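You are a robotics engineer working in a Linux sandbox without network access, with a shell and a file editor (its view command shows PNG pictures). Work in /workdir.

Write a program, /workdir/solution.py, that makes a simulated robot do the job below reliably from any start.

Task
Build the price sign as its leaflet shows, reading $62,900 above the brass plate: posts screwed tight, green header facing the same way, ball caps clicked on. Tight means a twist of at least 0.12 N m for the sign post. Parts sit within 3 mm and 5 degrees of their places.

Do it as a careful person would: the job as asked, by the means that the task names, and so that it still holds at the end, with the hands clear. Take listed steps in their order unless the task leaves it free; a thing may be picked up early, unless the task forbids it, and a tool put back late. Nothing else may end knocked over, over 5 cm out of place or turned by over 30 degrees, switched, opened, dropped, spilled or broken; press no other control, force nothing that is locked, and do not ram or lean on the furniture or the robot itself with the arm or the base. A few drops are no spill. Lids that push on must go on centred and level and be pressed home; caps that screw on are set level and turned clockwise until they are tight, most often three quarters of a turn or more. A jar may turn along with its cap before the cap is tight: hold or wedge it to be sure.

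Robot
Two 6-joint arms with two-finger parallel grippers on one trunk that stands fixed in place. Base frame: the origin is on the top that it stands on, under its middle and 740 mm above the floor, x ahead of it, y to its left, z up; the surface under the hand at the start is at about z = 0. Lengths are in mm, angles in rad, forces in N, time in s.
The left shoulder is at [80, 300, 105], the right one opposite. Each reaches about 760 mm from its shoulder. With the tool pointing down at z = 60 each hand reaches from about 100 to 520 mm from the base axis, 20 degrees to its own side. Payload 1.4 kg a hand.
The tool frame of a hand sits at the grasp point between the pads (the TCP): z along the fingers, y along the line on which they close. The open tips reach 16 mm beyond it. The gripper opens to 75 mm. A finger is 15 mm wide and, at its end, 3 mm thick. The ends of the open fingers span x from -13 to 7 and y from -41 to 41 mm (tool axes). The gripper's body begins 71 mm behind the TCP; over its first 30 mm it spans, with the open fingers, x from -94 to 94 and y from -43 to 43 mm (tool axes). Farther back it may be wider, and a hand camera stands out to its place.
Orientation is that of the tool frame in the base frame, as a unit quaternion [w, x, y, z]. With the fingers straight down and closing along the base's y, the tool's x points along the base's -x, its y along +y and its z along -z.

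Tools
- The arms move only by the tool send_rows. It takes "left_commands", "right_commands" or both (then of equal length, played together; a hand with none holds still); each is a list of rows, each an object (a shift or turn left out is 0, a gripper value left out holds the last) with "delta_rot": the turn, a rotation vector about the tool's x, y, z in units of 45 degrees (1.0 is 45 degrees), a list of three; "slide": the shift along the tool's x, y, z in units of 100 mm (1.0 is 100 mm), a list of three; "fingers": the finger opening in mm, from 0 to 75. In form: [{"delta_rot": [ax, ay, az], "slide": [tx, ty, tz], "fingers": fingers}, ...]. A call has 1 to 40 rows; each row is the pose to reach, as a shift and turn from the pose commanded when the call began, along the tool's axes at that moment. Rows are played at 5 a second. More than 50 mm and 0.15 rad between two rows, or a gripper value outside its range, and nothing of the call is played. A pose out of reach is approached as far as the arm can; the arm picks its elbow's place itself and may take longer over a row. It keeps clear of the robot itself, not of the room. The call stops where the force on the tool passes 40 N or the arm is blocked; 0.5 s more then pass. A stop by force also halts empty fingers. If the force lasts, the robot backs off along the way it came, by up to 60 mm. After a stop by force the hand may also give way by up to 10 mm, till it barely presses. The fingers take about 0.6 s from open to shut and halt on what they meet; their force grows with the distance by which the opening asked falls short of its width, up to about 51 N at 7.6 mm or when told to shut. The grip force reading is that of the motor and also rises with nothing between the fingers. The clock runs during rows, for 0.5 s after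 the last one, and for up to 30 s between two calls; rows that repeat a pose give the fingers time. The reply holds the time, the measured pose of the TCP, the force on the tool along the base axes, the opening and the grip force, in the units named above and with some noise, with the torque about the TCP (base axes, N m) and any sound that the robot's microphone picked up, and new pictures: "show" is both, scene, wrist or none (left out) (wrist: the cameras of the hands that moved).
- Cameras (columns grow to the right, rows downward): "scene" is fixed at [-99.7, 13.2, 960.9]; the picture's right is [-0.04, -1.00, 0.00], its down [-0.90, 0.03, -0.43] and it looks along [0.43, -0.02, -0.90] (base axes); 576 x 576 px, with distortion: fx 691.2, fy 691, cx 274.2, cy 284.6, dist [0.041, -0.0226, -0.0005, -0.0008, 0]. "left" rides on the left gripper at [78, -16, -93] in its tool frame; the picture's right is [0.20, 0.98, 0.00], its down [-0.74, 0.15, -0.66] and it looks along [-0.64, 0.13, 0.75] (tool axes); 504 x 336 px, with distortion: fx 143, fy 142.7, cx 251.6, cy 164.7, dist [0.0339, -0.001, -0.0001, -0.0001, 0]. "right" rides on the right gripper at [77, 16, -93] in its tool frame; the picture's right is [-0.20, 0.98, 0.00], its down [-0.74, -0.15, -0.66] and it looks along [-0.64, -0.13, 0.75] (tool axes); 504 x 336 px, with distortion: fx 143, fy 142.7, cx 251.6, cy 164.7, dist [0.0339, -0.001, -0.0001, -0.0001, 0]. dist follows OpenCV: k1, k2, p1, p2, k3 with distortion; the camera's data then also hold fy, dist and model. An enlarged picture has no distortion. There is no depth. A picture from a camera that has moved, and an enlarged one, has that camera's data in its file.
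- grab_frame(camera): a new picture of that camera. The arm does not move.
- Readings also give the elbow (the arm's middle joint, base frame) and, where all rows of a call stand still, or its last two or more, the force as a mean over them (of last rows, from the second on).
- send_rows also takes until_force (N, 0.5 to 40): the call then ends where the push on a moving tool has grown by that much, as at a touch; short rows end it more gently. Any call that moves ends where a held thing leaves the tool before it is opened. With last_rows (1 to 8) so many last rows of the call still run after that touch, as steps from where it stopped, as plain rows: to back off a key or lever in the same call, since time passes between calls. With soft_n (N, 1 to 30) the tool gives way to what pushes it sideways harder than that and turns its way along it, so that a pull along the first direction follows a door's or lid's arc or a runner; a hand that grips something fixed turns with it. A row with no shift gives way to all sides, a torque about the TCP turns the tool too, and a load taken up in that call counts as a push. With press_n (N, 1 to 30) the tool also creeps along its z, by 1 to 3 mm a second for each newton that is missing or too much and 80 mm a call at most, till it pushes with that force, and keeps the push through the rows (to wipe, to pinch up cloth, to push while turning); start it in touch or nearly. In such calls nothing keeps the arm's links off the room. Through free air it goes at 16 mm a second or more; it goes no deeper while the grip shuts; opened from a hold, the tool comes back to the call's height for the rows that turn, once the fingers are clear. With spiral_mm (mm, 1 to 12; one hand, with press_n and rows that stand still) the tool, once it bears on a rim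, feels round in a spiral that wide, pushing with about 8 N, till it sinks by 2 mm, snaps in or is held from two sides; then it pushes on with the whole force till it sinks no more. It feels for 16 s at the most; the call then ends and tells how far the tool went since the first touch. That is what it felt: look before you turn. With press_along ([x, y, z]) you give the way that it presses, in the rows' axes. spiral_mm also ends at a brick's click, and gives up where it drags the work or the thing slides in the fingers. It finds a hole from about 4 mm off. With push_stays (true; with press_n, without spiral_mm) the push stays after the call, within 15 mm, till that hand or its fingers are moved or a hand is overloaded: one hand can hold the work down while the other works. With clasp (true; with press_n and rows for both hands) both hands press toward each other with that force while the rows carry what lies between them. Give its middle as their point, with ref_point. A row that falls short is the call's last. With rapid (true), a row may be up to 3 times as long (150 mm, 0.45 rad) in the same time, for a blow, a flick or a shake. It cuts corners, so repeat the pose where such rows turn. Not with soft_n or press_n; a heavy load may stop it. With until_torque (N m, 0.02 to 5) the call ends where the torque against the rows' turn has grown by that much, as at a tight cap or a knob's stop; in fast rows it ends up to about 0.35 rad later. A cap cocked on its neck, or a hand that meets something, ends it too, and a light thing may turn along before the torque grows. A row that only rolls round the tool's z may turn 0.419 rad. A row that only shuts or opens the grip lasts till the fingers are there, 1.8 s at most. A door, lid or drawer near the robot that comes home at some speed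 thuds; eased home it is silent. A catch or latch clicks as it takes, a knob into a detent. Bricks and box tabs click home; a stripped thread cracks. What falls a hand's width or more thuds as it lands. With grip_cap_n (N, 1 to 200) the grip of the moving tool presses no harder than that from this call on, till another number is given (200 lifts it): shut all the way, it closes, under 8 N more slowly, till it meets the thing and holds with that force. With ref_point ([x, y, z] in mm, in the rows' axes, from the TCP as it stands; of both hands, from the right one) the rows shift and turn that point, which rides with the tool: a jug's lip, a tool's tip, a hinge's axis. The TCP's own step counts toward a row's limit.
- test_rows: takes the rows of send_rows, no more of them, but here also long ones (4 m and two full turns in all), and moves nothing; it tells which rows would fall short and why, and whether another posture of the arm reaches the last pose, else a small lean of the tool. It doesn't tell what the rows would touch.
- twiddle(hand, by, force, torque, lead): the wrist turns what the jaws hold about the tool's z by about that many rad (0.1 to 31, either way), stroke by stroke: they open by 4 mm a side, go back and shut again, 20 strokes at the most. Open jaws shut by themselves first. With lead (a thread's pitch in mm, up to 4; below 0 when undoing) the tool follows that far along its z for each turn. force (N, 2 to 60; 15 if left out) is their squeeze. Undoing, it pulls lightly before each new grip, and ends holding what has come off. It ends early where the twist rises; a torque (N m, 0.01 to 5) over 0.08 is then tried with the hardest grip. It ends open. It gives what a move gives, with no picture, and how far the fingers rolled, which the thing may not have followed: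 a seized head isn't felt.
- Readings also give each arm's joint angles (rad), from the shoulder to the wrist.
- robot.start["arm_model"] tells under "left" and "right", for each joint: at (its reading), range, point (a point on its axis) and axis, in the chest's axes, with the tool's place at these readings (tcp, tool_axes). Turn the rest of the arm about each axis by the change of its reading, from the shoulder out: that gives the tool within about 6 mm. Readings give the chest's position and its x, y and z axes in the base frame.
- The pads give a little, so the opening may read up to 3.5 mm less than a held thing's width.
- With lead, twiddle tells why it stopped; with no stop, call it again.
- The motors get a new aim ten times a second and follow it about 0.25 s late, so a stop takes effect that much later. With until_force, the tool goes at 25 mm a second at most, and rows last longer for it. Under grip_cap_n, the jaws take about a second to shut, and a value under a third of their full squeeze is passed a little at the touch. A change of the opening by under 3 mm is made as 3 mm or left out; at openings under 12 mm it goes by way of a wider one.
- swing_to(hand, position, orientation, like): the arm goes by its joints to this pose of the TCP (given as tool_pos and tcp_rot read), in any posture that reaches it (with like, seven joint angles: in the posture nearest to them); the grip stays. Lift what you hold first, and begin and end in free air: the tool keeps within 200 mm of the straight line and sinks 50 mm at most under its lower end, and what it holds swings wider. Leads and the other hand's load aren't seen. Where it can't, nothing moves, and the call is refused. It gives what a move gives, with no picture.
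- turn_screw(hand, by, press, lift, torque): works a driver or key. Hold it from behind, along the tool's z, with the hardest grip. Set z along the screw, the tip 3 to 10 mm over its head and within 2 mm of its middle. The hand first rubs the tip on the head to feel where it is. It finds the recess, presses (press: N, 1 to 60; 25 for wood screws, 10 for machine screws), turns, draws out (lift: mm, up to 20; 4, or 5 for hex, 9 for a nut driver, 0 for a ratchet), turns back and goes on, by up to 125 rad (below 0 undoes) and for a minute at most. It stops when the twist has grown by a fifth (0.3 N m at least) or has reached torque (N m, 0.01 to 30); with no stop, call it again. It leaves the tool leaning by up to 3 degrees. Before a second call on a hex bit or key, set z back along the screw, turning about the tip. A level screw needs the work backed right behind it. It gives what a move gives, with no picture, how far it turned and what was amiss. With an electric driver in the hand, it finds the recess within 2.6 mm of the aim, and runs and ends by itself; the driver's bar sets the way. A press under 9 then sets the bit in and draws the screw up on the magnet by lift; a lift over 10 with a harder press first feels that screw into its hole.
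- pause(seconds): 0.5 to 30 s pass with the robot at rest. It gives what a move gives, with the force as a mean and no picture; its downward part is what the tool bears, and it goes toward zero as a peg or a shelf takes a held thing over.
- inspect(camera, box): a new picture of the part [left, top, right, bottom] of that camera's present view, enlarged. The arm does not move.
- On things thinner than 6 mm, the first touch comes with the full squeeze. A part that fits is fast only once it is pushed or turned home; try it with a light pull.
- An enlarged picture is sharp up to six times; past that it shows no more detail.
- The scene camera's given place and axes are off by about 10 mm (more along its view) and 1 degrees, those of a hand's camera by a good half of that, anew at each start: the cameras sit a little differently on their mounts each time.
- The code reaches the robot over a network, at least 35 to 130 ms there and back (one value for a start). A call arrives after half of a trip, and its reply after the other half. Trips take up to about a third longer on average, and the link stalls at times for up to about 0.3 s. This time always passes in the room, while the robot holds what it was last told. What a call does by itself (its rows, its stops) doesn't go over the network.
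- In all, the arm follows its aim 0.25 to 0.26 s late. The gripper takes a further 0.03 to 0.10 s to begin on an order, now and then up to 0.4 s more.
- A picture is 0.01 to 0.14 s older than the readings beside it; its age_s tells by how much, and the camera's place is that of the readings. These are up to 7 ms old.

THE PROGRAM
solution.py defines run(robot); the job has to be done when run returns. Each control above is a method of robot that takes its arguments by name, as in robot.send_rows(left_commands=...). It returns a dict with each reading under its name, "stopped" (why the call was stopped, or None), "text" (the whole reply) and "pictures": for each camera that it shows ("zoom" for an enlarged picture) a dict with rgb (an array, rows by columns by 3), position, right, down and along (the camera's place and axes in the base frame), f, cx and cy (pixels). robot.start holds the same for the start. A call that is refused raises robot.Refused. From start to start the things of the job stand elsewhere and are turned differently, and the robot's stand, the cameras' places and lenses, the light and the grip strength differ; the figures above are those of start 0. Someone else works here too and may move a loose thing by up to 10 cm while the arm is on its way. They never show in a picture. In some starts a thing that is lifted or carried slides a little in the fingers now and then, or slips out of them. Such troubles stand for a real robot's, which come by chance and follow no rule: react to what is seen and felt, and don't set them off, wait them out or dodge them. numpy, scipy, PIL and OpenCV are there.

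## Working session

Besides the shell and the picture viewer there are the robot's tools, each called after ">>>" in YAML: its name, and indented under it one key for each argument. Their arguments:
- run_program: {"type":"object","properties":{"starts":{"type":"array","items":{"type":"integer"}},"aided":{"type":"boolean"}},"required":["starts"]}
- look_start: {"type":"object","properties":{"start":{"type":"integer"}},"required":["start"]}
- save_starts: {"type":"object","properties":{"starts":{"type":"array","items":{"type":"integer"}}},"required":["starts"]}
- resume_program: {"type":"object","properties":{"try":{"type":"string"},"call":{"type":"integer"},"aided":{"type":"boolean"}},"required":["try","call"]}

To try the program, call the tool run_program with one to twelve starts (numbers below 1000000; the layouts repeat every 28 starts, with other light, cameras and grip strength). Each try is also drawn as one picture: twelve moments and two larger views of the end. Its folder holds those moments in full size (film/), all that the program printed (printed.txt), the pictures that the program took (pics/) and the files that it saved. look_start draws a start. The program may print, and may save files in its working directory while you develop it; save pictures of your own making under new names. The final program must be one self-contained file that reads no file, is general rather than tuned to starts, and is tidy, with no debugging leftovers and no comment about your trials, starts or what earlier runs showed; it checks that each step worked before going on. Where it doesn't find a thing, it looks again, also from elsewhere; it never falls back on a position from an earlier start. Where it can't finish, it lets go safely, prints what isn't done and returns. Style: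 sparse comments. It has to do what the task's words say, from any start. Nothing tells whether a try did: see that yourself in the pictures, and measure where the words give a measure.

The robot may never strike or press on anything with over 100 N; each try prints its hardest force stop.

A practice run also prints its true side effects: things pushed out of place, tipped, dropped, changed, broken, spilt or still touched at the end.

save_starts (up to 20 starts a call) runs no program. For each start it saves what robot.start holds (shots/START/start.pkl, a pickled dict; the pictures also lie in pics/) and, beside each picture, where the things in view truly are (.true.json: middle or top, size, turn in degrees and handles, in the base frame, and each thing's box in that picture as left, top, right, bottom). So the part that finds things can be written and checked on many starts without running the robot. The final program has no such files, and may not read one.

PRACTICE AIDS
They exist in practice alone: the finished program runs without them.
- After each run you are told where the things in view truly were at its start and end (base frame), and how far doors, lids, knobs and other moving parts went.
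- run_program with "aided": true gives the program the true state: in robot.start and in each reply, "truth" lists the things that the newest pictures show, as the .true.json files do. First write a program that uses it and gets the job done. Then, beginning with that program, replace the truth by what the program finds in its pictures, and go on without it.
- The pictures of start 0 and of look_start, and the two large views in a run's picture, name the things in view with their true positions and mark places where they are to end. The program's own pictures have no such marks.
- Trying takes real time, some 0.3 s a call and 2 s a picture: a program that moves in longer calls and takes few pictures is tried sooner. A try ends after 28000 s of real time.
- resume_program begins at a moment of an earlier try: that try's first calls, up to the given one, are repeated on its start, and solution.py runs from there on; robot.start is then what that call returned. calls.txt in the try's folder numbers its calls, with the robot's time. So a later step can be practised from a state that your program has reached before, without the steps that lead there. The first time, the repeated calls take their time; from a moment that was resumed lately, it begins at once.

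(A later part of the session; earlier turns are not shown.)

```bash
cd /workdir && cat src/f_arm.py
```

```text
# ---------------------------------------------------------------- an arm

class Arm:
    """One arm: its readings, how it truly stands beside them, and its moves. Poses and angles are true ones."""

    PLAY, located = 0.0015, True
    STIFFNESS, WRIST_TORQUE = np.repeat([500., 20.], 3), 1.6

    def __init__(self, robot, belief, side):
        self.robot, self.belief, self.name = robot, belief, side
        self.chain = Chain(robot.start, side)
        self.offset, self.sag, self.play = (belief.enrol(6) for _ in range(3))
        self.base = Frame(belief)
        self.base.attach(belief, np.eye(4), 0, self.chain.points[0] * (1, 1, 0))
        self.doubt(1)
        self.fingers = {s: Thing(belief, kind) for s, kind in FINGERS.items()}
        self.read_q = self.held = self.cache = self.aim = None
        self.barred, self.snapped = [], False
        self.take(robot.start)
        self.camera = Camera(belief, side, robot.start["pictures"][side], self)
        outward = flat(*self.chain.points[0, :2], np.sign(self.chain.points[0, 1]) * 70 * DEG)
        self.rest = self.chain.inverse(outward @ shift(350, 0, 260) @ DOWN @ turn(Y, -40 * DEG))

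    def doubt(self, share):
        """Add that share of the first doubt about how the arm stands."""
        self.base.loosen(share * doubts(5, 5, 4, 0.8, 0.8, 0.3))
        for at, sigma in ((self.offset, np.repeat([0.008, 0.028], 3)), (self.sag, 0.006), (self.play, self.PLAY)):
            self.belief.fade(at, 1, share * sigma)

    def take(self, reply):
        def reading(key):
            return np.array(reply[f"{self.name}_{key}"], float)

        self.gap, self.force, self.moment = float(reading("finger_gap")), reading("wrist_force"), reading("moment")
        self.angles = reading("joint angles")[Chain.JOINTS]
        self.stand(pose(Rotation.from_quat(np.roll(reading("tcp_rot"), -1)).as_matrix(), reading("tool_pos")))
        self.aim = self.read
        heard = str(reply.get("heard", ""))
        self.snapped = "snap" in heard or self.snapped and "pop" not in heard
        for s, finger in self.fingers.items():
            finger.attach(self, shift(y=s * self.gap / 2), 0)
        return reply

    def stand(self, read):
        q = self.chain.inverse(read)
        q = q if np.abs(q - self.angles).max() < 0.08 else self.angles
        if self.read_q is not None:
            keep = np.exp(-np.abs(q - self.read_q) / 0.5 - norm(q - self.read_q) / 2)
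            self.belief.fade(self.play, keep, self.PLAY * np.sqrt(1 - keep ** 2))
        self.read, self.read_q, self.load = read, q, self.loads(q)

    def loads(self, q):
        """The weight's lever on each joint, roughly 1 at full reach."""
        T, points, axes = self.chain.forward(q)
        masses = [(T[..., :3, :3] @ [-40, 0, -110] + T[..., :3, 3], 6),
                  ((points[..., 2, :] + points[..., 3, :]) / 2, 3), ((points[..., 1, :] + points[..., 2, :]) / 2, 2)]
        return sum((np.cross(at[..., None, :] - points, -Z) * axes).sum(-1) * (np.arange(6) < joints)
                   for at, joints in masses) / 400

    def bend(self, load):
        x = self.belief.x
        return x[self.offset] + x[self.sag] * load + x[self.play]

    @property
    def q(self):
        return self.read_q + self.bend(self.load)

    def forward(self, q):
        return self.chain.forward(q, self.base.pose)

    def inverse(self, T):
        return self.chain.inverse(inv(self.base.pose) @ T)

    def stance(self):
        key = np.r_[self.q, self.belief.x[self.base.at]]
        if self.cache is None or (self.cache[0] != key).any():
            self.cache = key, self.forward(self.q), {}
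        return self.cache[1]

    @property
    def pose(self):
        return self.stance()[0]

    def rates(self):
        _, points, axes = self.stance()
        screws = np.c_[np.cross(points, axes), axes].T
        J = self.base.rates()
        J[:, self.offset], J[:, self.sag], J[:, self.play] = screws, screws * self.load, screws
        return J

    def readings_for(self, q):
        return q - self.bend(self.loads(q - self.bend(self.load)))

    def margin(self, q):
        return self.chain.margin(self.readings_for(q))

    def balls(self, q, gap):
        """Centres and radii of balls that enclose the gripper and the links; the fingers come first."""
        T, points, _ = self.forward(q)
        tool = np.vstack([(FINGER_BALLS + [0, gap / 2, 0, 0]) * [1, s, 1, 1] for s in (-1, 1)]
                         + [PALM_BALLS, [*self.camera.rel[:3, 3], 23]])
        links = [points[..., j, :] * (1 - t) + points[..., j + 1, :] * t
                 for j, steps in ((1, 4), (2, 5), (3, 2), (4, 1)) for t in np.arange(steps) / steps][1:]
        centres = tool[:, :3] @ np.swapaxes(T[..., :3, :3], -1, -2) + T[..., None, :3, 3]
        return np.concatenate([centres, np.stack(links, -2)], -2), np.r_[tool[:, 3], np.full(len(links), 48)]

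    def own_room(self, q, centres, radii):
        """How far balls are from the arm's own upper link, column and foot plate."""
        points = self.forward(q)[1]
        foot, gaps = points[:, :1] * (1, 1, 0), []
        for a, b, radius in ((points[:, 1:2], points[:, 2:3], 38), (foot, points[:, 1:2], 52),
                             (foot + 20 * X - 85 * Y, foot + 20 * X + 85 * Y, 28)):
            t = np.clip(((centres - a) * (b - a)).sum(-1) / ((b - a) ** 2).sum(-1), 0, 1)
            gaps.append(norm(centres - a - t[..., None] * (b - a), axis=-1) - radii - radius)
        return np.min(gaps, (0, 2))

    def hides(self, _, eye, pts):
        self.stance()
        if self.gap not in self.cache[2]:
            self.cache[2][self.gap] = self.balls(self.q, self.gap)
        centres, radii = self.cache[2][self.gap]
        keep = (radii > 8) & (norm(centres - eye, axis=1) > radii + 20)
        return passes_near(eye, pts, centres[keep], radii[keep] + 0.008 * norm(centres[keep] - eye, axis=1))

    def commands(self, rows, **extra):
        return {f"{self.name}_commands": [{"delta_rot": (rotvec(D) * 4 / np.pi).tolist(),
                                           "slide": (D[:3, 3] / 100).tolist(), **extra} for D in rows]}

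    def send(self, rows, fingers=None, bearing=False, **options):
        """Play rows, given as poses relative to the aim: where the tool tends to come to rest under its command.

        With bearing, something below may keep the tool from getting down to its aim.
        """
        extra = {} if fingers is None else {"fingers": float(np.clip(fingers, 0, 75))}
        aim = self.aim @ rows[-1]
        reply = self.take(self.robot.send_rows(**self.commands(rows, **extra), **options))
        short = shift(z=(aim - self.read)[2, 3])
        if "row's line" in (reply["stopped"] or ""):
            self.aim = inv(short) @ aim
        elif not (reply["stopped"] or fell_short(reply)):
            share = min(1, 0.3 + norm(untwist(rows[-1]) * np.repeat([1, 200], 3)) / 80)
            self.aim = blend(aim, short @ self.read if bearing else self.read, share)
        log(f"  {self.name} {len(rows)} rows", options, "at", self.pose[:3, 3].round(1), "F", self.force, "M", self.moment, "gap", self.gap, reply["stopped"], reply["clock"])  #dbg
        return reply

    def rollable(self, angles):
        """The last of these turns about the tool's z that the robot can make."""
        if len(angles):
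            text = self.robot.test_rows(**self.commands([turn(Z, angle) for angle in angles]))["text"]
            short = re.search(r"fall short: row (\d+)", text)
            angles = angles[:int(short[1]) - 1] if short else angles
        return angles[-1] if len(angles) else 0.

    def reaches(self, q):
        rows = self.rows_to(np.linspace(self.q, q, 21)[1:])
        return "no clear posture" not in self.robot.test_rows(**self.commands(rows))["text"]

    def rows_to(self, qs):
        model = self.chain.forward(self.read_q)[0]
        return inv(self.aim) @ self.read @ inv(model) @ self.chain.forward(self.readings_for(qs))[0]

    def follow(self, path, **options):
        """Go through a list of joint angles; returns the last reply."""
        fine = np.vstack([np.linspace(a, b, int(np.abs(b - a).max() / 0.01) + 2) for a, b in zip(path, path[1:])])
        T = self.chain.forward(fine)[0]
        steps = np.maximum(norm(np.diff(T[:, :3, 3], axis=0), axis=1) / 32, norm(np.diff(T[:, :3, :3], axis=0), axis=(1, 2)) / 0.15)
        way = np.r_[0, np.cumsum(steps)]
        count = int(way[-1]) + 1
        marks = np.r_[np.linspace(0, way[-1], count + 1)[1:-1], way[-1] - min(0.3, way[-1] / count / 2), way[-1]]
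        qs = np.stack([np.interp(marks, way, angles) for angles in fine.T], 1)
        parts = np.array_split(qs, (len(qs) - 1) // 24 + 1)
        for part in parts:
            rows = self.rows_to(part)
            rows = np.concatenate([between(np.eye(4), rows[0], 40), rows[1:]])
            reply = self.send(rows, **{k: v for k, v in options.items() if k != "show" or part is parts[-1]})
            if reply["stopped"]:
                break
        return reply

    def row_to(self, T):
        row = self.rows_to(self.inverse(T))
        return inv(self.pose) @ T if np.isnan(row).any() else row

    def move(self, T, step=25., hold=0, **options):
        """Go straight to a pose nearby."""
        goal = self.row_to(T)
        return self.send(between(np.eye(4), goal, step) + [goal] * hold, **options)

    def press(self, point, force):
        """Push straight down at a point for as long as it sinks, then ease off.

        The soft joints are led past their angles by as much as that force bends them.
        """
        (start, points, axes), sunk = self.stance(), 0
        levers = (np.cross(point - points, -Z) * axes).sum(1) / 1000
        lead = levers * min(force, self.WRIST_TORQUE / np.abs(levers[3:]).max()) / self.STIFFNESS
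        for _ in range(8):
            goal = self.rows_to(self.inverse(shift(z=-sunk - 2) @ start) + lead)
            aim = self.aim @ goal
            if not self.send(between(np.eye(4), goal, 4) + [goal])["stopped"]:
                self.aim = aim
            before, sunk = sunk, (start - self.pose)[2, 3]
            log("  press", force, (self.pose - start)[:3, 3].round(1))  #dbg
            if self.snapped or sunk - before < 0.6 or norm((start - self.pose)[:2, 3]) > 5:
                break
        self.move(shift(z=-sunk) @ start, bearing=True)

    def grip(self, gap, **options):
        return self.send([np.eye(4)] * 3, fingers=gap, **options)

    def roll(self, angle, step, **options):
        return self.send([turn(Z, a) for a in np.linspace(0, angle, int(abs(angle) / step) + 2)[1:]], **options)

    def lost_hold(self):
        return self.held is not None and self.gap < self.held.kind.grasps[self.held.grasp].width - 5


def fell_short(reply):
    return "out of reach" in reply["text"]


def between(A, B, step):
    """Poses from just after A to B, at most step mm apart."""
    count = int(max(norm(B[:3, 3] - A[:3, 3]) / step, norm(rotvec(inv(A) @ B)) / 0.12)) + 1
    return [blend(A, B, t) for t in np.arange(1, count + 1) / count]
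```

```bash
cd /workdir && cat src/g_bench.py
```

```text
# ---------------------------------------------------------------- finding the things

class Trouble(Exception):
    """A step did not work out."""


class Bench:
    """The cameras, the arms and the things on the table."""

    def __init__(self, robot):
        self.robot, self.belief, self.dice = robot, Belief(), np.random.default_rng(0)
        self.arms = [Arm(robot, self.belief, side) for side in ("left", "right")]
        self.scene = Camera(self.belief, "scene", robot.start["pictures"]["scene"])
        self.plinth, self.rack, self.leaflet, self.header, self.trunk = (
            Thing(self.belief, kind) for kind in (PLINTH, RACK, LEAFLET, HEADER, TRUNK))
        self.posts, self.caps, self.tiles = ([Thing(self.belief, kind) for _ in range(count)]
                                             for kind, count in ((POST, 2), (CAP, 2), (TILE, 8)))
        self.trunk.attach(self.belief, np.eye(4), 0)
        for k, tile in enumerate(self.tiles):
            tile.attach(self.rack, rack_slot(k), IN_SLOT)
        self.sides = -320, 320
        self.things = [self.leaflet, self.plinth, self.rack, self.header, *self.posts, *self.caps, *self.tiles]

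    def other(self, arm):
        return self.arms[arm is self.arms[0]]

    def located(self):
        return [thing for thing in self.things if thing.located] + [self.trunk]

    def landmarks(self, wide):
        """The things that tell a hand's camera where it is; a wide view also uses the loose ones."""
        built = [part for part in (*self.posts, self.header) if part.parent is self.plinth]
        loose = [part for part in (self.header, *self.posts, *self.caps) if wide and part.parent is self.belief]
        return [self.plinth, self.rack, *built, *loose]

    def blockers(self):
        return self.located() + [part for arm in self.arms for part in (arm, *arm.fingers.values())]

    def shoot(self, camera, reply=None):
        if not reply or camera.name not in reply["pictures"]:
            reply = self.robot.grab_frame(camera=camera.name)
        return Picture(reply["pictures"][camera.name], camera)

    def zoom(self, camera, pts, most=6., border=1.15):
        """An enlarged picture that takes in the points."""
        size = camera.lens.size
        px = np.clip(camera.lens.pixels(pts), 0, size)
        half = size * np.clip((border * np.ptp(px, axis=0) / size).max(), 1 / most, 0.99) / 2
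        middle = np.clip((px.min(0) + px.max(0)) / 2, half, size - half)
        corners = np.r_[middle - half, middle + half].round().astype(int)
        return Picture(self.robot.inspect(camera=camera.name, box=corners.tolist())["pictures"]["zoom"], camera)

    def observe(self, pictures, things, doubt=None):
        things = [thing for thing in dict.fromkeys(things) if thing.located]
        shares = self.belief.observe(pictures, things, self.blockers(), doubt)
        snap(pictures, things, self)  #dbg
        return shares

    def freedom(self, thing):
        """How a thing may have shifted on the table or in the fingers."""
        if thing.parent is self.belief:
            return on_table(7, 2 + 100 / thing.shape.radius)
        return ROLLING if thing.kind is CAP else SLIDING

    def check(self, pictures, things, landmarks=()):
        """Like observe, but loose things whose outline fits badly are tried again from other poses nearby."""
        belief, before = self.belief, self.belief.state()
        shares = self.observe(pictures, [*things, *landmarks])
        doubtful = [t for t in things if shares.get(t, 1) < 0.65 and (t.parent is belief or t.parent in self.arms)]
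        if not doubtful:
            return shares
        belief.restore(before)
        self.observe(pictures, [thing for thing in (*things, *landmarks) if thing not in doubtful])
        for thing in doubtful:
            shares[thing] = self.realign(pictures, thing)
        snap(pictures, things, self)  #dbg
        return shares

    def realign(self, pictures, thing):
        """Fit a thing from several poses; the farther a firmly held one would have slid, the better it has to fit."""
        belief, held = self.belief, thing.parent in self.arms
        base, pts, trials = belief.state(), apply(thing.rel, thing.shape.pts), []
        for reach in (0, 0.01, 0.7, 0.7, 1, 1, 1.5, 1.5, 2, 2)[:10 if held else 4]:
            belief.restore(base)
            thing.loosen(self.freedom(thing) * (reach > 0))
            belief.x[thing.at] += reach * self.freedom(thing) * self.dice.normal(size=6)
            share = belief.observe(pictures, [thing], self.blockers()).get(thing, 0)
            slide = norm(apply(thing.rel, thing.shape.pts) - pts, axis=1).max() * (held and thing.kind is not CAP)
            trials.append((share - (reach > 0) * (0.15 * (share < 0.75) + 0.025 * slide), share, belief.state()))
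            if trials[-1][0] > 0.7:
                break
        _, share, state = max(trials, key=lambda trial: trial[0])
        belief.restore(state if share > SEEN else base)
        log("  RETRIED", thing.name, round(share, 2), [round(float(trial[1]), 2) for trial in trials], norm(apply(thing.rel, thing.shape.pts) - pts, axis=1).max().round(1))  #dbg
        return share

    def settle(self, shape, T):
        """How a thing that would rest at T on the bare table rests on what stands there."""
        centre = apply(T, shape.centre)
        pts, tilt = apply(T, shape.on_edges(2, 3)) - centre, np.zeros(3)
        near = [(solid, thing.pose) for thing in self.located() for solid, _ in thing.shape.solids
                if thing not in (self.leaflet, self.trunk)
                and solid.distance(apply(inv(thing.pose), centre[None]))[0] < shape.radius]

        def ground(spots):
            return np.max([np.zeros(spots.shape[:-1])] + [solid.heights(place, spots) for solid, place in near], 0)

        if centre[2] > 15 or not ground(pts + centre).any():
            return shift(z=ground(centre)) @ T
        for step in (15, 5, 1.5):
            tilts = tilt + step * DEG * np.array(list(itertools.product(range(-3, 4), range(-3, 4), [0])))
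            turned = pts @ Rotation.from_rotvec(-tilts).as_matrix()
            levels = (ground(turned + centre) - turned[..., 2]).max(1)
            tilt = tilts[levels.argmin()]
        return pose(rot(tilt), (*centre[:2], levels.min())) @ shift(*-centre) @ T

    def hidden(self, eye, pts, but):
        return np.any([b.hides(b.pose, eye, pts) for b in self.blockers() if b not in but], 0)

    def unexplained(self, pic, but):
        """A mask of the pixels that show free table within the job's area, things not yet located, or those in but."""
        grid = np.mgrid[4:pic.size[1]:8, 4:pic.size[0]:8][::-1].transpose(1, 2, 0)
        level, depth = (30, 45) if self.leaflet in but else (0, -12)
        spots = pic.on_plane(grid.reshape(-1, 2), level)
        free = (spots[:, 0] > -30) & (norm(spots, axis=1) < 1100)
        if self.leaflet.located:
            x, y, _ = apply(inv(self.leaflet.pose), spots).T
            free &= (y < np.where(np.abs(x) < 260, depth, 45)) & (np.abs(spots[:, 1]) < 520)
        for part in self.arms:
            free &= ~part.hides(part.pose, pic.pose[:3, 3], spots)
        free = cv2.resize(free.reshape(grid.shape[:2]).astype(np.uint8), None, fx=8, fy=8, interpolation=cv2.INTER_NEAREST)
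        free = window(free, (0, 0), pic.size) > 0
        for thing in self.located():
            if thing is not self.trunk and thing not in but:
                free &= cv2.dilate(pic.mask(thing.shape, thing.pose).astype(np.uint8), np.ones((5, 5))) == 0
        return free

    def votes(self, pic, kind, but=None, material=None):
        """For each pixel, from -1 to 1, how much it speaks for a thing of that kind."""
        if kind is TILE:
            votes = 1.15 * pic.likeness("paper") + 0.85 * pic.likeness("white") - 1
            return (votes * self.unexplained(pic, (but, self.rack, self.plinth, *self.posts, *self.caps))).astype(np.float32)
        against = 0.15 if kind in (PLINTH, RACK, LEAFLET) else 0.5
        votes = (pic.likeness(material or kind.shape.material) - against) / (1 - against)
        return (votes * self.unexplained(pic, (but, self.leaflet))).astype(np.float32)

    def forget_moved(self, pic):
        """Drop the places of things on the table, and of those that a hand missed, unless the scene camera sees them."""
        for thing in self.things[1:]:
            if not thing.located or thing.parent in self.arms or (thing.seen and thing.parent is not self.belief):
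                continue
            if thing.shape.radius > 100 and thing.parent is self.belief:
                slid = best_overlap(pic, self.votes(pic, thing.kind, thing), thing.shape, thing.pose, 120)[2]
                log("slid", thing.name, (slid - thing.pose)[:3, 3].round(1))  #dbg
                if norm((slid - thing.pose)[:3, 3]) > 12:
                    thing.lose()
                    continue
            if self.check([self.zoom(self.scene, thing.points())], [thing]).get(thing, thing.seen) < SEEN:
                thing.lose()
            thing.seen = True

    def search(self, pic):
        """Locate those missing things that the picture shows."""
        for thing in (self.leaflet, self.plinth, self.rack, self.header):
            if not thing.located:
                self.search_large(pic, thing)
        for group in (self.posts + self.caps, self.tiles):
            tried = []
            for _ in range(10):
                missing = [thing for thing in group if thing.parent is None]
                if not missing:
                    break
                spots = [px for px in patches(pic, self.votes(pic, missing[0].kind, None, "bright brass"), 90)
                         if all(norm(px - old) > 3 for old in tried) and self.plausible(pic.on_plane(px, 20), missing)]
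                if not spots:
                    break
                tried.append(min(spots, key=lambda px: self.remoteness(pic.on_plane(px, 20), missing)))
                self.search_small(pic, tried[-1], missing)
        self.widen()

    def widen(self):
        """Let the job's area take in all things that were found."""
        across = np.vstack([thing.points() for thing in self.located() if not thing.site and thing.parent not in self.arms])[:, 1]
        self.sides = min(self.sides[0], across.min() - 65), max(self.sides[1], across.max() + 65)

    @staticmethod
    def remoteness(spot, missing):
        return min(0 if thing.former_place is None else norm((thing.former_place - spot)[:2]) for thing in missing)

    def plausible(self, spot, missing):
        """Whether one of the missing things can have got to a spot; round ones roll far."""
        return abs(spot[1]) < 520 and 0 < spot[0] < 620 and (missing[0].kind.round or self.remoteness(spot, missing) < 280)

    def search_large(self, pic, thing):
        votes = self.votes(pic, thing.kind)
        trials = [best_pose(pic, votes, thing.shape, thing.kind.rests[0], px) for px in patches(pic, votes, 1000)[:3]]
        for gain, fill, T in sorted(trials, key=lambda trial: -trial[0])[:2]:
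            log("large", thing.name, round(gain), round(fill, 2), T[:3, 3].round(), round(yaw_of(T) / DEG))  #dbg
            if fill < 0.2:
                continue
            if T[:3, 0] @ thing.rel[:3, 0] < 0:
                T = T @ turn(Z, np.pi)
            thing.attach(self.belief, T, on_table(40, 4))
            if thing is self.leaflet:
                return
            close = self.zoom(pic.camera, thing.points())
            if self.observe([close], [thing], doubts(4, 2, 2, 1, 0.7, 1)).get(thing, 0) > SEEN:
                self.read(close, thing)
                return
            thing.parent = None

    def search_small(self, pic, px, missing):
        spot = pic.on_plane(px, 30)
        close = self.zoom(pic.camera, spot + 55 * np.r_[np.eye(3), -np.eye(3)], most=6 if pic.camera is self.scene else 3)
        votes = self.votes(close, missing[0].kind)
        kinds = [TILE] if missing[0].kind is TILE else [POST, CAP]
        trials = [(*best_pose(close, votes, kind.shape, rest, close.pixels(spot), self.settle), kind, self.belief)
                  for kind in kinds for rest in kind.rests[:3]]
        for holder, slot in self.free_slots(self.rack, self.plinth) if TILE in kinds else ():
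            trials.append((*best_overlap(close, votes, TILE.shape, holder.pose @ slot, 2)[:2], slot, TILE, holder))
        best, before, fits = max(trial[0] for trial in trials), self.belief.state(), []
        for gain, fill, T, kind, holder in trials:
            thing = next((thing for thing in missing if thing.kind is kind), None)
            if thing and gain > best * (0.3 if kind is TILE else 0.999) and fill > (0 if kind is TILE else 0.4):
                leaning = 0.03 < np.abs(T[2, :3]).max() < 0.99
                doubt = on_table(40, 8) + doubts(0, 0, 1, 3, 3, 0) * leaning if holder is self.belief else IN_SLOT
                placing = holder, T, doubt, apply(T, thing.shape.centre)
                thing.attach(*placing)
                share = self.observe([close], [thing], doubts(1, 1, 1, 3, 3, 3)).get(thing, 0)
                log("small", kind.name, round(gain), round(fill, 2), round(share, 2), apply(thing.pose, thing.shape.centre).round(), T[2, :3].round(2), holder is self.belief)  #dbg
                fits += [(share + 0.3 * gain / best, thing, placing, self.belief.state())] * int(share > SEEN)
                thing.parent = None
                self.belief.restore(before)
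        if fits:
            _, thing, placing, state = max(fits, key=lambda fit: fit[0])
            thing.attach(*placing)
            self.belief.restore(state)
            self.read(close, thing)

    def free_slots(self, *holders):
        slots = {self.rack: map(rack_slot, range(8)), self.plinth: map(plinth_slot, range(6))}
        return [(holder, slot) for holder in holders if holder.located for slot in slots[holder]
                if all(abs((tile.rel - slot)[0, 3]) > 20 for tile in self.tiles if tile.parent is holder)]

    def read(self, pic, thing):
        if thing.kind is TILE:
            self.read_tile(pic, thing)
        elif thing.kind is HEADER:
            self.read_header(pic, thing)

    @staticmethod
    def read_header(pic, header):
        """Tell the header's front, which bears light lettering, from its plain back."""
        for side in (np.eye(4), turn(Z, np.pi)):
            face = pic.face(header.pose @ side, (-73, 73), -4, (19, 38))
            if face is not None:
                dark, light = np.percentile(face.mean(-1), [20, 85])
                log("header text", light / dark)  #dbg
                if not 1.35 < light / dark < 2:
                    header.redefine(side if light > 1.5 * dark else side @ turn(Z, np.pi))
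                    header.sign = HEADING
                return

    def shows_plate(self, pic):
        face = pic.face(self.plinth.pose, (-45, 45), -36, (-4, 32), least=0.03)
        log("plate", face is not None and np.median(pic.likeness("plate", face), 1).max())  #dbg
        return face is not None and np.median(pic.likeness("plate", face), 1).max() > 0.3

    @staticmethod
    def read_tile(pic, tile):
        """Find a tile's sign, and with it its front and its top; one that lies on its face has its foot tapered."""
        middle, readings = shift(*tile.shape.centre), []
        flips = [np.eye(4), *(middle @ turn(axis, np.pi) @ inv(middle) for axis in (X, Y, Z))]
        for flip in flips:
            face = pic.face(tile.pose @ flip, (-21, 21), -4, (14, 66))
            if face is not None:
                readings.append((*read_glyph(face), flip))
        sign, fit, flip = max(readings, key=lambda reading: reading[1], default=(None, 0, None))
        if fit > 0.75:
            tile.sign = sign
            tile.redefine(flip)
        elif readings and abs(tile.pose[2, 1]) > 0.7:
            flips = [flip for flip in flips if (tile.pose @ flip)[2, 1] > 0]
            taper = end_taper(pic.face(tile.pose @ flips[0] @ turn(Z, np.pi), (-25, 25, 0.25), -4, (-3, 69, 0.25)))
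            log("  taper", taper)  #dbg
            if 0.8 < abs(taper) < 4:
                tile.redefine(flips[int(taper < 0)])
```

```bash
cd /workdir && cat src/h_plan.py
```

```text
# ---------------------------------------------------------------- planning

Site = namedtuple("Site", "anchor rel entry grasps", defaults=[None])
Hold = namedtuple("Hold", "cost spin out stages")
SLACK = 25
PLACES = np.array([shift(x, y) for x in range(120, 481, 30) for y in range(-300, 301, 30)])


def level_spins(kind, T, grasp, step=15, slope=0.15):
    """The turns of a round part about its axis that leave the closing line level and the fingers pointing down."""
    spins = np.array([turn(Z, angle) for angle in np.arange(0, 360 if kind.round else 1, step) * DEG])
    tools = T @ spins @ grasp
    return spins[(np.abs(tools[:, 2, 1]) < slope) & (tools[:, 2, 2] < -0.05)]


def prices(holds):
    return {key: hold.cost for key, hold in holds.items()}


class Planner:
    """Chooses hands, grasps, viewpoints and routes that keep clear of everything."""

    def __init__(self, bench):
        self.bench, self.dice, self.foreseen = bench, bench.dice, []

    def gaps(self, pts, ignore=(), slack=0):
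        """How far points are from the located things and from the sides of the job's area."""
        things = [(thing.shape, thing.pose) for thing in self.bench.located() if thing not in ignore]
        side = np.minimum(self.bench.sides[1] - pts[:, 1], pts[:, 1] - self.bench.sides[0]) + 3 * slack
        gaps = np.minimum(np.maximum(side, pts[:, 2] - 75), np.maximum(side + 110, pts[:, 2] - 170))
        gaps = np.maximum(gaps, 190 - pts[:, 0])
        for shape, T in things + self.foreseen:
            gaps = np.minimum(gaps, shape.distance(apply(inv(T), pts)))
        return gaps

    def room(self, arm, q, gap, ignore=(), other_q=None, slack=0):
        """The least clearance of an arm and of what it holds, for each row of joint angles."""
        centres, radii = arm.balls(q, gap)
        own = arm.own_room(q, centres[:, radii < 45], radii[radii < 45])
        if arm.held and arm.held not in ignore:
            T = arm.forward(q)[0] @ arm.held.rel
            centres = np.concatenate([centres, arm.held.shape.skin @ T[:, :3, :3].transpose(0, 2, 1) + T[:, None, :3, 3]], 1)
            radii = np.r_[radii, np.zeros(len(arm.held.shape.skin))]
        pts = centres.reshape(-1, 3)
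        gaps = np.minimum(self.gaps(pts, [arm.held, *ignore], slack), pts[:, 2])
        other = self.bench.other(arm)
        balls, sizes = other.balls(other.q if other_q is None else other_q, other.gap)
        column = other.chain.points[0] * [(1, 1, 1), (1, 1, 0.3)]
        balls, sizes = np.r_[balls[sizes > 8], column], np.r_[sizes[sizes > 8], 50, 50]
        gaps = np.minimum(gaps, (cdist(pts, balls) - sizes).min(1) + slack)
        return np.minimum(2 * own + slack, (gaps.reshape(len(q), -1) - radii).min(1))

    def way_out(self, thing, T, entry):
        """Two shifts from a pose: up and out of its seat, then to where the thing can be carried off."""
        for height, aside in itertools.product(entry + np.arange(16, 100, 12), (0, -24, 24)):
            offset = height * Z + aside * unit(T[:3, 1] * (1, 1, 0))
            if self.gaps(apply(T, thing.shape.skin) + offset, [thing]).min() >= 13:
                break
        return height * Z, offset

    @staticmethod
    def strain(arm, tools):
        """Joint angles for tool poses, and a cost that grows toward the joints' limits and with the reach."""
        q = arm.inverse(tools)
        margin, reach = arm.margin(q), norm(tools[..., :2, 3] - arm.chain.points[0, :2], axis=-1)
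        cost = (2 * ramp(-margin, -0.25, 0) ** 2 + 4 * ramp(reach, 350, 750) ** 2 + 4 * ramp(-reach, -260, -60) ** 2
                + 0.5 * (q[..., 5] / 2) ** 2 + 0.5 * (q[..., 4] - np.pi / 2) ** 2)
        for barred in arm.barred:
            cost = np.where(np.abs(q - barred).max(-1) < 0.2, np.inf, cost)
        return q, np.where(margin > 0.05, cost, np.inf)

    def holds(self, thing, T, entry, allowed=None, askew=False, slack=0):
        """For each arm and grasp, the cheapest way to hold a thing at T and to lift it from there.

        A lying cap may be taken askew by its ball. Where nothing else serves, the hand may come closer
        to the robot, which checks that itself.
        """
        found, out, top = {}, self.way_out(thing, T, entry), apply(T, thing.shape.pts)[:, 2].max()
        for arm, (k, grasp) in itertools.product(self.bench.arms, enumerate(thing.kind.grasps)):
            held = thing is arm.held and k == thing.grasp
            tool = inv(thing.rel) if held else grasp.pose
            spins = level_spins(thing.kind, T, tool, slope=0.15 if thing.kind.round and not held else 0.6)
            if not len(spins) or (allowed and k not in allowed):
                continue
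            slants = np.array([0, -16, 16, -32, 32, -45, 45] if askew and thing.kind is CAP and T[2, 2] < 0.5 else [0]) * DEG
            swings = [shift(z=BALL) @ turn(T[2, :3], slant) @ shift(z=-BALL) for slant in slants]
            spins, slants = np.concatenate([swing @ spins for swing in swings]), np.repeat(slants, len(spins))
            tools = T @ spins @ tool
            above = self.lifted(arm, tools, top + ABOVE - tools[0, 2, 3])
            stages = [shift(*offset) @ tools for offset in (-min(entry, 12) * Z, 0 * Z, *out)] + [above]
            q, cost = self.strain(arm, np.stack(stages, 1))
            cost = grasp.cost + cost.max(1) + 14 * np.abs(slants) + slack / 4
            rows = np.flatnonzero(np.isfinite(cost))
            if not len(rows):
                continue
            room = self.room(arm, q[rows, 1:].reshape(-1, 6), grasp.gap, [thing], self.bench.other(arm).rest, slack)
            room = room.reshape(-1, 4)
            cost[rows] += np.where((room > [1, 3, 6, 6]).all(1), 3 * ramp(-room[:, 1:].min(1), -25, 0) ** 2, np.inf)
            best = cost.argmin()
            if np.isfinite(cost[best]):
                found[arm, k] = Hold(cost[best], spins[best], out, q[best, 1:])
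        return found or ({} if slack or not askew else self.holds(thing, T, entry, allowed, askew, SLACK))

    def relays(self, thing, starts, ends):
        """Sites where a thing held in one of the ways starts can be set down and be taken in one of the ways ends."""
        bench, kind = self.bench, thing.kind
        sites = [(0, Site(*slot, 11)) for slot in bench.free_slots(bench.rack) if kind is TILE]
        wanted, rated = (25 if kind is HEADER else 60), []
        for rest, yaws in kind.rests[:1] if kind is POST else kind.rests:
            for yaw in np.arange(0, 360 if len(yaws) > 1 else 1, 15 if kind is HEADER else 30) * DEG:
                stance = turn(Z, yaw) @ rest
                tools = {key: level_spins(kind, stance, kind.grasps[key[1]].pose, 45) @ kind.grasps[key[1]].pose
                         for key in {*starts, *ends}}
                if not any(len(tools[key]) for key in starts):
                    continue
                skin = PLACES[:, None, :3, 3] + apply(stance, thing.shape.skin[::3])
                free = self.gaps(skin.reshape(-1, 3), [thing]).reshape(len(PLACES), -1)
                free = np.minimum(free, 345 - np.abs(skin[..., 1])).min(1)
                spots, cramped = PLACES[free > 14] @ stance, 3 * ramp(-free[free > 14], -wanted, 0)
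                costs = {(arm, k): kind.grasps[k].cost + self.strain(arm, spots[:, None] @ tool)[1].min(1, initial=np.inf)
                         for (arm, k), tool in tools.items()}
                come, go = (np.min([ways[key] + costs[key] for key in ways], 0) for ways in (starts, ends))
                total = come + np.minimum(go, 50 + 30 * (rest[2, 2] < 0.9)) + cramped
                rated += [(total[k] + 0.3 * rank, cramped[k], spots[k]) for rank, k in enumerate(np.argsort(total)[:8])]
        rated = sorted((entry for entry in rated if entry[0] < np.inf), key=lambda entry: entry[0])[:100]
        return sites + [(cramped + 3 * (kind is TILE), Site(bench.belief, T, 0)) for _, cramped, T in rated]

    def onward(self, thing, site, starts, direct=True):
        """The cheapest of the given holds to go on with, and the site and hold that it leads to next.

        A relay from which the site cannot be reached either is the last resort: an upright and roomy one if may be.
        """
        def at(site):
            return self.holds(thing, site.anchor.pose @ site.rel, site.entry, site.grasps)

        ends, useful = at(site) or self.holds(thing, site.anchor.pose @ site.rel, site.entry, site.grasps, slack=SLACK), 0
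        plans = [(starts[key] + ends[key].cost, key, site, ends[key]) for key in starts if key in ends and direct]
        if starts and ends and min((plan[0] for plan in plans), default=np.inf) > 6 + min(starts.values()):
            for extra, relay in self.relays(thing, starts, prices(ends)):
                there = at(relay)
                detour = 90 - len(there) / 2 + 30 * (relay.rel[2, 2] < 0.9)
                rest = min((there[key].cost + ends[key].cost for key in there if key in ends), default=detour)
                plans += [(starts[key] + there[key].cost + rest + extra + 3, key, relay, there[key])
                          for key in starts if key in there]
                useful += bool(there.keys() & starts and there.keys() & ends)
                if useful == 10:
                    break
        return min(plans, key=lambda plan: plan[0], default=None)

    def aside(self, thing, starts):
        """The first relay where a thing held in one of the ways starts can be set down: the way, the site, the hold."""
        for _, site in self.relays(thing, starts, starts):
            there = self.holds(thing, site.anchor.pose @ site.rel, site.entry)
            if keys := there.keys() & starts:
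                key = min(keys, key=lambda key: starts[key] + there[key].cost)
                return key, site, there[key]
        return None

    def clearing(self, arm):
        """Joint angles that hold a thing, tilted as it is, just above a roomy place."""
        T = shift(*-arm.held.pose[:2, 3], 40 - arm.held.points()[:, 2].min()) @ arm.pose
        q, cost = self.strain(arm, np.concatenate([PLACES @ turn(Z, yaw) @ T for yaw in np.arange(0, 6, 0.5)]))
        best = np.argsort(cost)[:600]
        return q[best[np.nanargmin(cost[best] - self.room(arm, q[best], arm.gap))]]

    @staticmethod
    def lifted(arm, tools, height, most=25):
        """Tool poses lifted by that much; they lean outward where the joints need it."""
        across = unit(np.cross(tools[:, :3, 3] - arm.chain.points[0], Z))
        tries = np.array([shift(z=height) @ tools for _ in range(0, most, 8)])
        for lean, poses in zip(range(0, most, 8), tries):
            poses[:, :3, :3] = Rotation.from_rotvec(across * lean * DEG).as_matrix() @ tools[:, :3, :3]
        return tries[np.minimum(arm.margin(arm.inverse(tries)), 0.08).round(2).argmax(0), np.arange(len(tools))]

    def above(self, arm, tool, thing):
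        return self.lifted(arm, tool[None], thing.points()[:, 2].max() + ABOVE - tool[2, 3])[0]

    def raised(self, arm, q, height):
        higher = arm.inverse(self.lifted(arm, arm.forward([q])[0], height, 70)[0])
        return higher if arm.margin(higher) > 0.04 else q

    def route(self, arm, goal, gap, margin=22):
        """Joint angles that lead clear to the goal."""
        start = arm.q
        ends = self.room(arm, np.array([start, goal]), gap)

        def rate(path):
            q = np.vstack([np.linspace(a, b, int(np.abs(b - a).max() / 0.04) + 2) for a, b in zip(path, path[1:])])
            T, points, axes = arm.forward(q)
            steps = norm(np.diff(T[:, :3, 3], axis=0), axis=1) + 40 * norm(np.diff(q, axis=0), axis=1)
            way = np.r_[0, np.cumsum(steps)]
            need = np.minimum(margin, np.minimum(ends[0] + 0.12 * way, ends[1] + 0.12 * way[::-1]) - 2.5)
            ahead = ((points[:, 4] - points[:, 0]) * np.cross(axes[:, 1], Z)).sum(1)
            room = np.where(ahead > min(60, *ahead[[0, -1]] - 10), self.room(arm, q, gap), -99)
            risk = 3 * ramp(-room, -50, 0) + 2 * ramp(-T[:, 2, 3], -170, -90)
            return max(0, (need - room).max()), steps @ (1 + risk[1:]), room.min()

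        lifts = [[self.raised(arm, q, max(least, level - arm.forward(q)[0][2, 3]))
                  for least, level in ((0, 0), (0, 130), (25, 170), (50, 210), (90, 260))] for q in (start, goal)]
        rated = [(rate(path), path) for path in ([start, *pair, goal] for pair in zip(*lifts))]
        wanted = 0 if any(score[0] == 0 for score, _ in rated) else 3
        for _ in range(400):
            if sum(score[0] == 0 for score, _ in rated) >= wanted:
                break
            a, b = (self.dice.choice(options) for options in lifts)
            via = a + self.dice.uniform() * (b - a) + self.dice.normal(0, 0.35, 6)
            via = self.raised(arm, via, self.dice.uniform(0, 120))
            if arm.margin(via) > 0.04:
                rated.append((rate([start, a, via, b, goal]), [start, a, via, b, goal]))
        (lack, _, least), path = min(rated, key=lambda entry: entry[0])
        log("  route", len(path), len(rated), "lack", round(lack, 1), "ends", ends.round(1))  #dbg
        if lack and least < min(margin / 4, ends.min() - 5):
            arm.barred.append(goal)
            raise Trouble("there is no clear way for the arm")
        return path

    def vantage(self, arm, pts, facing=Z, near=130, margin=40, but=()):
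        """Joint angles from which the hand's camera sees points well, from the side that they face."""
        middle, count = pts.mean(0), 12000
        away = unit(self.dice.normal(size=(count, 3)) + Z + facing)
        eye = middle + away * self.dice.uniform(near, near + 300, (count, 1))
        right = unit(np.cross(away, self.dice.normal(size=(count, 3))))
        cameras = np.tile(np.eye(4), (count, 1, 1))
        cameras[:, :3] = np.stack([right, np.cross(-away, right), -away, eye], -1)
        cameras = cameras @ turn(X, -22 * DEG)
        seen = (pts - eye[:, None]) @ cameras[:, :3, :3]
        x, y = (seen[..., :2] / np.maximum(seen[..., 2:], 1)).transpose(2, 0, 1)
        q = arm.inverse(cameras @ inv(arm.camera.rel))
        good = ((np.abs(x) < 1.3) & (y > -0.95) & (y < -0.08)).all(1) & (away @ facing > 0.18) & (arm.margin(q) > 0.1)
        cost = norm(eye - middle, axis=1) / np.maximum(away @ facing, 0.01) ** 0.7 + 25 * norm(q - arm.q, axis=1)
        best = np.flatnonzero(good)[np.argsort(cost[good])][:2000]
        for k in best[self.room(arm, q[best], arm.gap) > margin] if len(best) else ():
            if not self.bench.hidden(eye[k], pts, [arm, *arm.fingers.values(), *but]).any() and arm.reaches(q[k]):
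                return q[k]
        return None
```

```bash
cd /workdir && sed -n 1,330p src/i_job.py
```

```text
# ---------------------------------------------------------------- looking and handling

TAPS = 20


class Landing:
    """The way of a held thing down to its site."""

    def __init__(self, arm, site, spin):
        self.arm, self.thing, self.site, self.spin = arm, arm.held, site, spin

    def seat(self):
        return self.site.anchor.pose @ self.site.rel @ self.spin

    def tool(self, x=0., y=0., z=0., yaw=0.):
        """The tool's pose that holds the thing so far off its seat."""
        return shift(x, y, z) @ self.seat() @ turn(Z, yaw) @ inv(self.thing.rel)

    def offset(self):
        return np.r_[(self.thing.pose - self.seat())[:3, 3], yaw_of(inv(self.seat()) @ self.thing.pose)]

    def descend(self, force, x=0., y=0., yaw=0., depth=4):
        """Go down till the thing bears with that force; returns how high above its seat it stays."""
        self.arm.move(self.tool(x, y, -depth, yaw), step=2.5, until_force=force)
        return self.height()

    def tap(self, x, y, yaw):
        """Lift the thing a little and set it down softly elsewhere."""
        level = self.offset()[2]
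        rows = [self.arm.row_to(self.tool(x, y, level + z, yaw)) for z in (6, 6, 6, 6, 3, 0.5, -2)]
        self.arm.send(between(np.eye(4), rows[0], 40) + rows[1:], bearing=True)

    def sinks_to(self, slack):
        """Press lightly; tells whether the thing is then down to slack above its seat."""
        self.arm.press(self.thing.pose[:3, 3], 6)
        return self.height() <= slack or self.arm.snapped

    def height(self):
        if self.arm.lost_hold():
            raise Trouble(f"the {self.thing.name} slipped from the fingers")
        log("  left", (self.offset() * [1, 1, 1, 57.3]).round(2), (self.arm.pose[:3, :3].T @ np.r_[self.offset()[:2], 0]).round(1))  #dbg
        return self.offset()[2]

    def strayed(self):
        return norm(self.offset()[:2]) > 5

    def feel(self, slack, dice):
        """Tap on the likeliest places of the opening in turn, till the thing is down to slack above its seat."""
        lever = self.thing.shape.pts[:, 0].max()
        guesses = dice.normal(size=(800, 3)) * [1.5, 1.5, 0 if self.thing.kind.round else 0.8]
        odds, near = np.ones(len(guesses)), np.exp(-cdist(guesses, guesses, "sqeuclidean") / 1.5)
        for _ in range(TAPS):
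            odds *= 1 - 0.85 * np.exp(-((guesses - self.offset()[[0, 1, 3]] * [1, 1, lever]) ** 2).sum(1) / 1.3)
            self.tap(*guesses[(near @ odds).argmax()] / [1, 1, lever])
            if self.sinks_to(slack):
                return not self.strayed()
        return False


class Hands:
    """Looking, picking up and setting down."""

    def __init__(self, robot):
        self.bench = Bench(robot)
        self.planner = Planner(self.bench)

    def travel(self, arm, goal, fingers=None, margin=22, **options):
        if np.isnan(goal).any():
            raise Trouble(f"the place is out of the {arm.name} arm's reach")
        path = self.planner.route(arm, goal, max(arm.gap, fingers or 0), margin)
        reply = arm.follow(path, fingers=fingers, **options)
        if reply["stopped"]:
            raise Trouble(f"the {arm.name} arm was stopped: {reply['stopped']}")
        return reply

    def go(self, arm, T, step=12, **options):
        reply = arm.move(T, step, **options)
        log("  err", (arm.pose - T)[:3, 3].round(2), (rotvec(inv(T) @ arm.pose) / DEG).round(2))  #dbg
        if reply["stopped"]:
            raise Trouble(f"the {arm.name} hand was stopped: {reply['stopped']}")
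        if fell_short(reply) and norm((arm.pose - T)[:3, 3]) > 3:
            arm.barred.append(arm.inverse(T))
            raise Trouble(f"the {arm.name} arm fell short")

    def park(self, arm):
        if np.abs(arm.q - arm.rest).max() > 0.15:
            self.travel(arm, arm.rest)

    def wake(self):
        """Find each hand camera's place from its view of the fingers, and clear the scene camera's view."""
        for arm in self.bench.arms:
            self.look_at_fingers(arm)
            arm.follow([arm.q, self.planner.raised(arm, arm.q, 45), self.planner.raised(arm, arm.q, 130), arm.rest])

    def look_at_fingers(self, arm):
        fingers = list(arm.fingers.values())
        self.bench.observe([self.bench.zoom(arm.camera, np.vstack([f.points() for f in fingers]), border=1.4)], fingers)

    def look(self, arm, things, pts=None, reply=None):
        """Update things with the hand's camera, in a zoom on pts or in the whole view; tells which are amiss."""
        bench = self.bench
        pic = bench.shoot(arm.camera, reply) if pts is None else bench.zoom(arm.camera, pts, most=3)
        shares = bench.check([pic], things, bench.landmarks(pts is None))
        return pic, [thing for thing in things if shares.get(thing, 1) < SEEN]

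    def view(self, arm, things, pts, facing, but=()):
        """Go to where the hand's camera sees points from the side that they face, and take a close picture."""
        self.park(self.bench.other(arm))
        q = self.planner.vantage(arm, pts, facing, but=[*things, *but])
        if q is None:
            return None
        self.look(arm, [], reply=self.travel(arm, q, 55, margin=40, show="wrist"))
        return self.look(arm, things, pts)[0]

    def calibrate(self, arm):
        """Learn how an arm truly stands beside its readings, from overhead views of the plinth and the rack."""
        bench, wanted = self.bench, 3
        self.park(bench.other(arm))
        arm.doubt(0.5)
        for thing, near in zip([bench.plinth, bench.rack] * 3, (280, 230, 170, 300, 220, 250)):
            q = self.planner.vantage(arm, thing.points(), near=near, margin=60, but=bench.things)
            if q is None:
                continue
            pic = bench.shoot(arm.camera, self.travel(arm, q, margin=50, show="wrist"))
            before = bench.belief.state()
            if bench.observe([pic], bench.landmarks(True)).get(thing, 0) < 0.6:
                bench.belief.restore(before)
            elif not (wanted := wanted - 1):
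                return

    def arms_for(self, pts):
        return sorted(self.bench.arms, key=lambda arm: norm(arm.chain.points[0] - pts.mean(0)))

    def survey(self):
        """Bring the places of all things up to date: from the scene camera, and from the hands where that fails."""
        bench = self.bench
        for arm in bench.arms:
            self.park(arm)
        pic = bench.shoot(bench.scene)
        bench.forget_moved(pic)
        bench.search(pic)
        snap([pic], bench.located(), bench)  #dbg
        lost = [thing.former_place[:2] for thing in bench.things if not thing.located and thing.former_place is not None]
        for x, y in 2 * lost + [(x, y) for y in (330, 110, -110, -330) for x in (160, 400)]:
            if all(thing.located for thing in bench.things[1:]):
                return
            pts = np.array([x, y, 20.]) + 70 * np.array([X, Y, -X, -Y])
            arm = self.arms_for(pts)[0]
            self.park(bench.other(arm))
            q = self.planner.vantage(arm, pts, near=200, margin=90, but=bench.things)
            if q is not None:
                bench.search(self.look(arm, [], reply=self.travel(arm, q, margin=90, show="wrist"))[0])

    def read(self, things):
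        """Read the faces of things that stand or lie together, from either side."""
        bench = self.bench
        for side, rank in itertools.product((1, -1), (0, 1)):
            things = [thing for thing in things if thing.located and thing.sign is None]
            if not things:
                return
            pts = np.vstack([apply(thing.pose, [(x, 0, z) for x in (-21, 21) for z in (14, 66)]) for thing in things])
            arm, facing = self.arms_for(pts)[rank], -side * things[0].pose[:3, 1]
            if facing[2] > -0.5 and not arm.held and (pic := self.view(arm, things, pts, facing, bench.tiles)):
                for thing in things:
                    bench.read(pic, thing)
                self.look_at_fingers(arm)

    def find_plate(self):
        """Make the plinth's front the side that bears the brass plate."""
        bench, plinth = self.bench, self.bench.plinth

        def plate():
            return apply(plinth.pose, [(x, -36, z) for x in (-50, 50) for z in (10, 24)])

        if bench.shows_plate(bench.zoom(bench.scene, plate())):
            return
        plain = []
        for side in ("far", "near"):
            plinth.redefine(turn(Z, np.pi))
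            views = (self.view(arm, [plinth], plate(), -plinth.pose[:3, 1]) for arm in self.arms_for(plate()))
            if pic := next(filter(None, views), None):
                if bench.shows_plate(pic):
                    return
                plain.append(side)
        if len(plain) != 1:
            raise Trouble("the brass plate was not found")
        if plain == ["near"]:
            plinth.redefine(turn(Z, np.pi))

    def surround(self, thing, arm, k, hold):
        """Bring the open fingers round a thing."""
        thing.grasp, grasp = k, thing.kind.grasps[k]
        log("PICK", thing.name, thing.sign, arm.name, k, thing.pose[:3, 3].round(1))  #dbg

        def goal():
            return thing.pose @ hold.spin @ grasp.pose

        reply = self.travel(arm, arm.inverse(self.planner.above(arm, goal(), thing)), grasp.gap, show="wrist")
        if thing.parent is self.bench.belief:
            thing.loosen(on_table(1, 30 / thing.shape.radius))
        amiss = self.look(arm, [thing], reply=reply)[1]
        self.go(arm, self.planner.above(arm, goal(), thing))
        if self.look(arm, [thing], thing.points())[1] and amiss:
            thing.seen = False
            raise Trouble(f"the {thing.name} is not where it was")
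        self.go(arm, goal(), 8, until_force=15)
        self.look(arm, [thing], thing.points())
        self.go(arm, goal())

    def close_on(self, thing, arm):
        grasp = thing.kind.grasps[thing.grasp]
        arm.grip(0, grip_cap_n=200)
        if not grasp.width - 4.5 < arm.gap < grasp.width + 2:
            arm.grip(grasp.gap)
            raise Trouble(f"the fingers did not close on the {thing.name}")

    def leave(self, thing, arm):
        """Open the fingers, lift the hand and look back at a thing."""
        arm.grip(thing.kind.grasps[thing.grasp].gap)
        arm.move(self.planner.above(arm, arm.pose, thing), 12)
        thing.seen = not self.look(arm, [thing], thing.points())[1]

    def pick(self, thing, arm, k, hold):
        grasp = thing.kind.grasps[k]
        self.surround(thing, arm, k, hold)
        self.close_on(thing, arm)
        for hand in self.bench.arms:
            hand.snapped = False
        rel = squeezed(inv(arm.pose) @ thing.pose @ hold.spin, grasp) @ inv(hold.spin)
        thing.attach(arm, rel, ROLLING / 3 if thing.kind is CAP else GRIPPED, grasp.back * Z)
        arm.held, thing.site, start = thing, None, arm.pose
        self.go(arm, shift(*hold.out[0]) @ start, 8)
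        if hold.out[1][:2].any():
            self.go(arm, shift(*hold.out[1]) @ start)
        if thing.kind is CAP:
            self.look(arm, [thing], thing.points())

    def put(self, arm, site, hold, fit):
        bench, thing, landing = self.bench, arm.held, Landing(arm, site, hold.spin)
        log("PUT", thing.name, arm.name, landing.seat()[:3, 3].round(1))  #dbg
        watched = [thing] + [site.anchor] * (site.anchor is not bench.belief)

        def look():
            return self.look(arm, watched, np.r_[thing.points(), apply(landing.seat(), thing.shape.pts)])[1]

        reply = self.travel(arm, arm.inverse(landing.tool(*hold.out[1])), show="wrist")
        amiss = self.look(arm, watched, reply=reply)[1]
        self.go(arm, landing.tool(*hold.out[1]))
        if hold.out[1][:2].any():
            self.go(arm, landing.tool(*hold.out[0]))
        if site.anchor in look() and site.anchor in amiss:
            raise Trouble(f"the {site.anchor.name} is not where it was")
        for _ in range(3):
            for height in (8, 3.5):
                self.go(arm, landing.tool(z=site.entry + height), hold=1)
                look()
            seated = fit(landing)
            if site.anchor is not bench.belief:
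                site.anchor.loosen(on_table(1, 0.3))
            if seated:
                look()
                if arm.snapped or not site.entry or landing.height() < site.entry - 2 and not landing.strayed():
                    break
            self.go(arm, shift(z=site.entry + 10 - landing.height()) @ arm.pose, 6)
            thing.loosen(bench.freedom(thing) / 2)
            look()
        else:
            raise Trouble(f"the {thing.name} would not go into its place")
        log("  rel", untwist(inv(landing.seat()) @ thing.pose).round(2))  #dbg
        seat = shift(z=max(0, landing.height() - 1) * (site.anchor is not bench.belief)) @ site.rel @ hold.spin
        thing.attach(site.anchor, seat, on_table(1.5, 2) if site.anchor is bench.belief else IN_SLOT + doubts(0, 0, 1, 0, 0, 0))
        arm.held, thing.site = None, site
        self.leave(thing, arm)

    def lower(self, landing, slack=6.5):
        """Lower the held thing, feeling for the opening if it stops short; tells whether it went down."""
        if landing.descend(6) > slack and landing.site.entry and not landing.feel(slack, self.planner.dice):
            return False
        return landing.descend(8, *landing.offset()[[0, 1, 3]]) < slack + 3

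    @staticmethod
    def attainable(arm, *holds):
        """Ask the robot about the poses that holds go through, and bar those that it cannot take."""
        blocked = [q for hold in holds for q in hold.stages if not arm.reaches(q)]
        arm.barred += blocked
        log("BARRED" if blocked else "", blocked)  #dbg
        return not blocked

    def identify(self, thing, sign):
        """Read a thing anew that was lost; one that lies on its face has to wait till it stands."""
        if thing.sign != sign:
            self.read([thing])
        if thing.sign != sign and (thing.sign or abs(thing.pose[2, 2]) > 0.7):
            raise Trouble(f"the {thing.name} could not be read")

    def bring(self, thing, site, fit):
        """Take a thing to a site, setting it down and taking it anew on the way where the arm needs that."""
        bench, planner = self.bench, self.planner
        trusted, sign = thing.parent not in bench.arms, thing.sign or thing.former_sign
        for _ in range(30):
            if held := thing.parent in bench.arms:
                starts = {(thing.parent, thing.grasp): 0}
                plan = planner.onward(thing, site, starts, trusted) or planner.onward(thing, site, starts)
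            else:
                self.identify(thing, sign)
                holds = planner.holds(thing, thing.pose, 0 if thing.parent is bench.belief else 12, askew=True)
                plan, trusted = planner.onward(thing, site, prices(holds)), True
            if plan is None:
                break
            _, (arm, k), stop, hold = plan
            self.park(bench.other(arm))
            if not self.attainable(arm, hold, *([] if held else [holds[arm, k]])):
                continue
            if not held:
                self.pick(thing, arm, k, holds[arm, k])
                continue
            self.put(arm, stop, hold, fit if stop is site else self.lower)
            if stop is site:
                return
        raise Trouble(f"no way was found to bring the {thing.name} to its place")

    def return_to(self, thing):
        """Bring the fingers round a part that is in its place, as upright as may be; returns the arm."""
        holds = self.planner.holds(thing, thing.pose, 0, thing.site.grasps, askew=True)
        for arm, k in sorted(holds, key=lambda key: holds[key].cost + 20 * thing.kind.grasps[key[1]].pose[2, 2]):
            self.park(self.bench.other(arm))
            if self.attainable(arm, holds[arm, k]):
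                self.surround(thing, arm, k, holds[arm, k])
```

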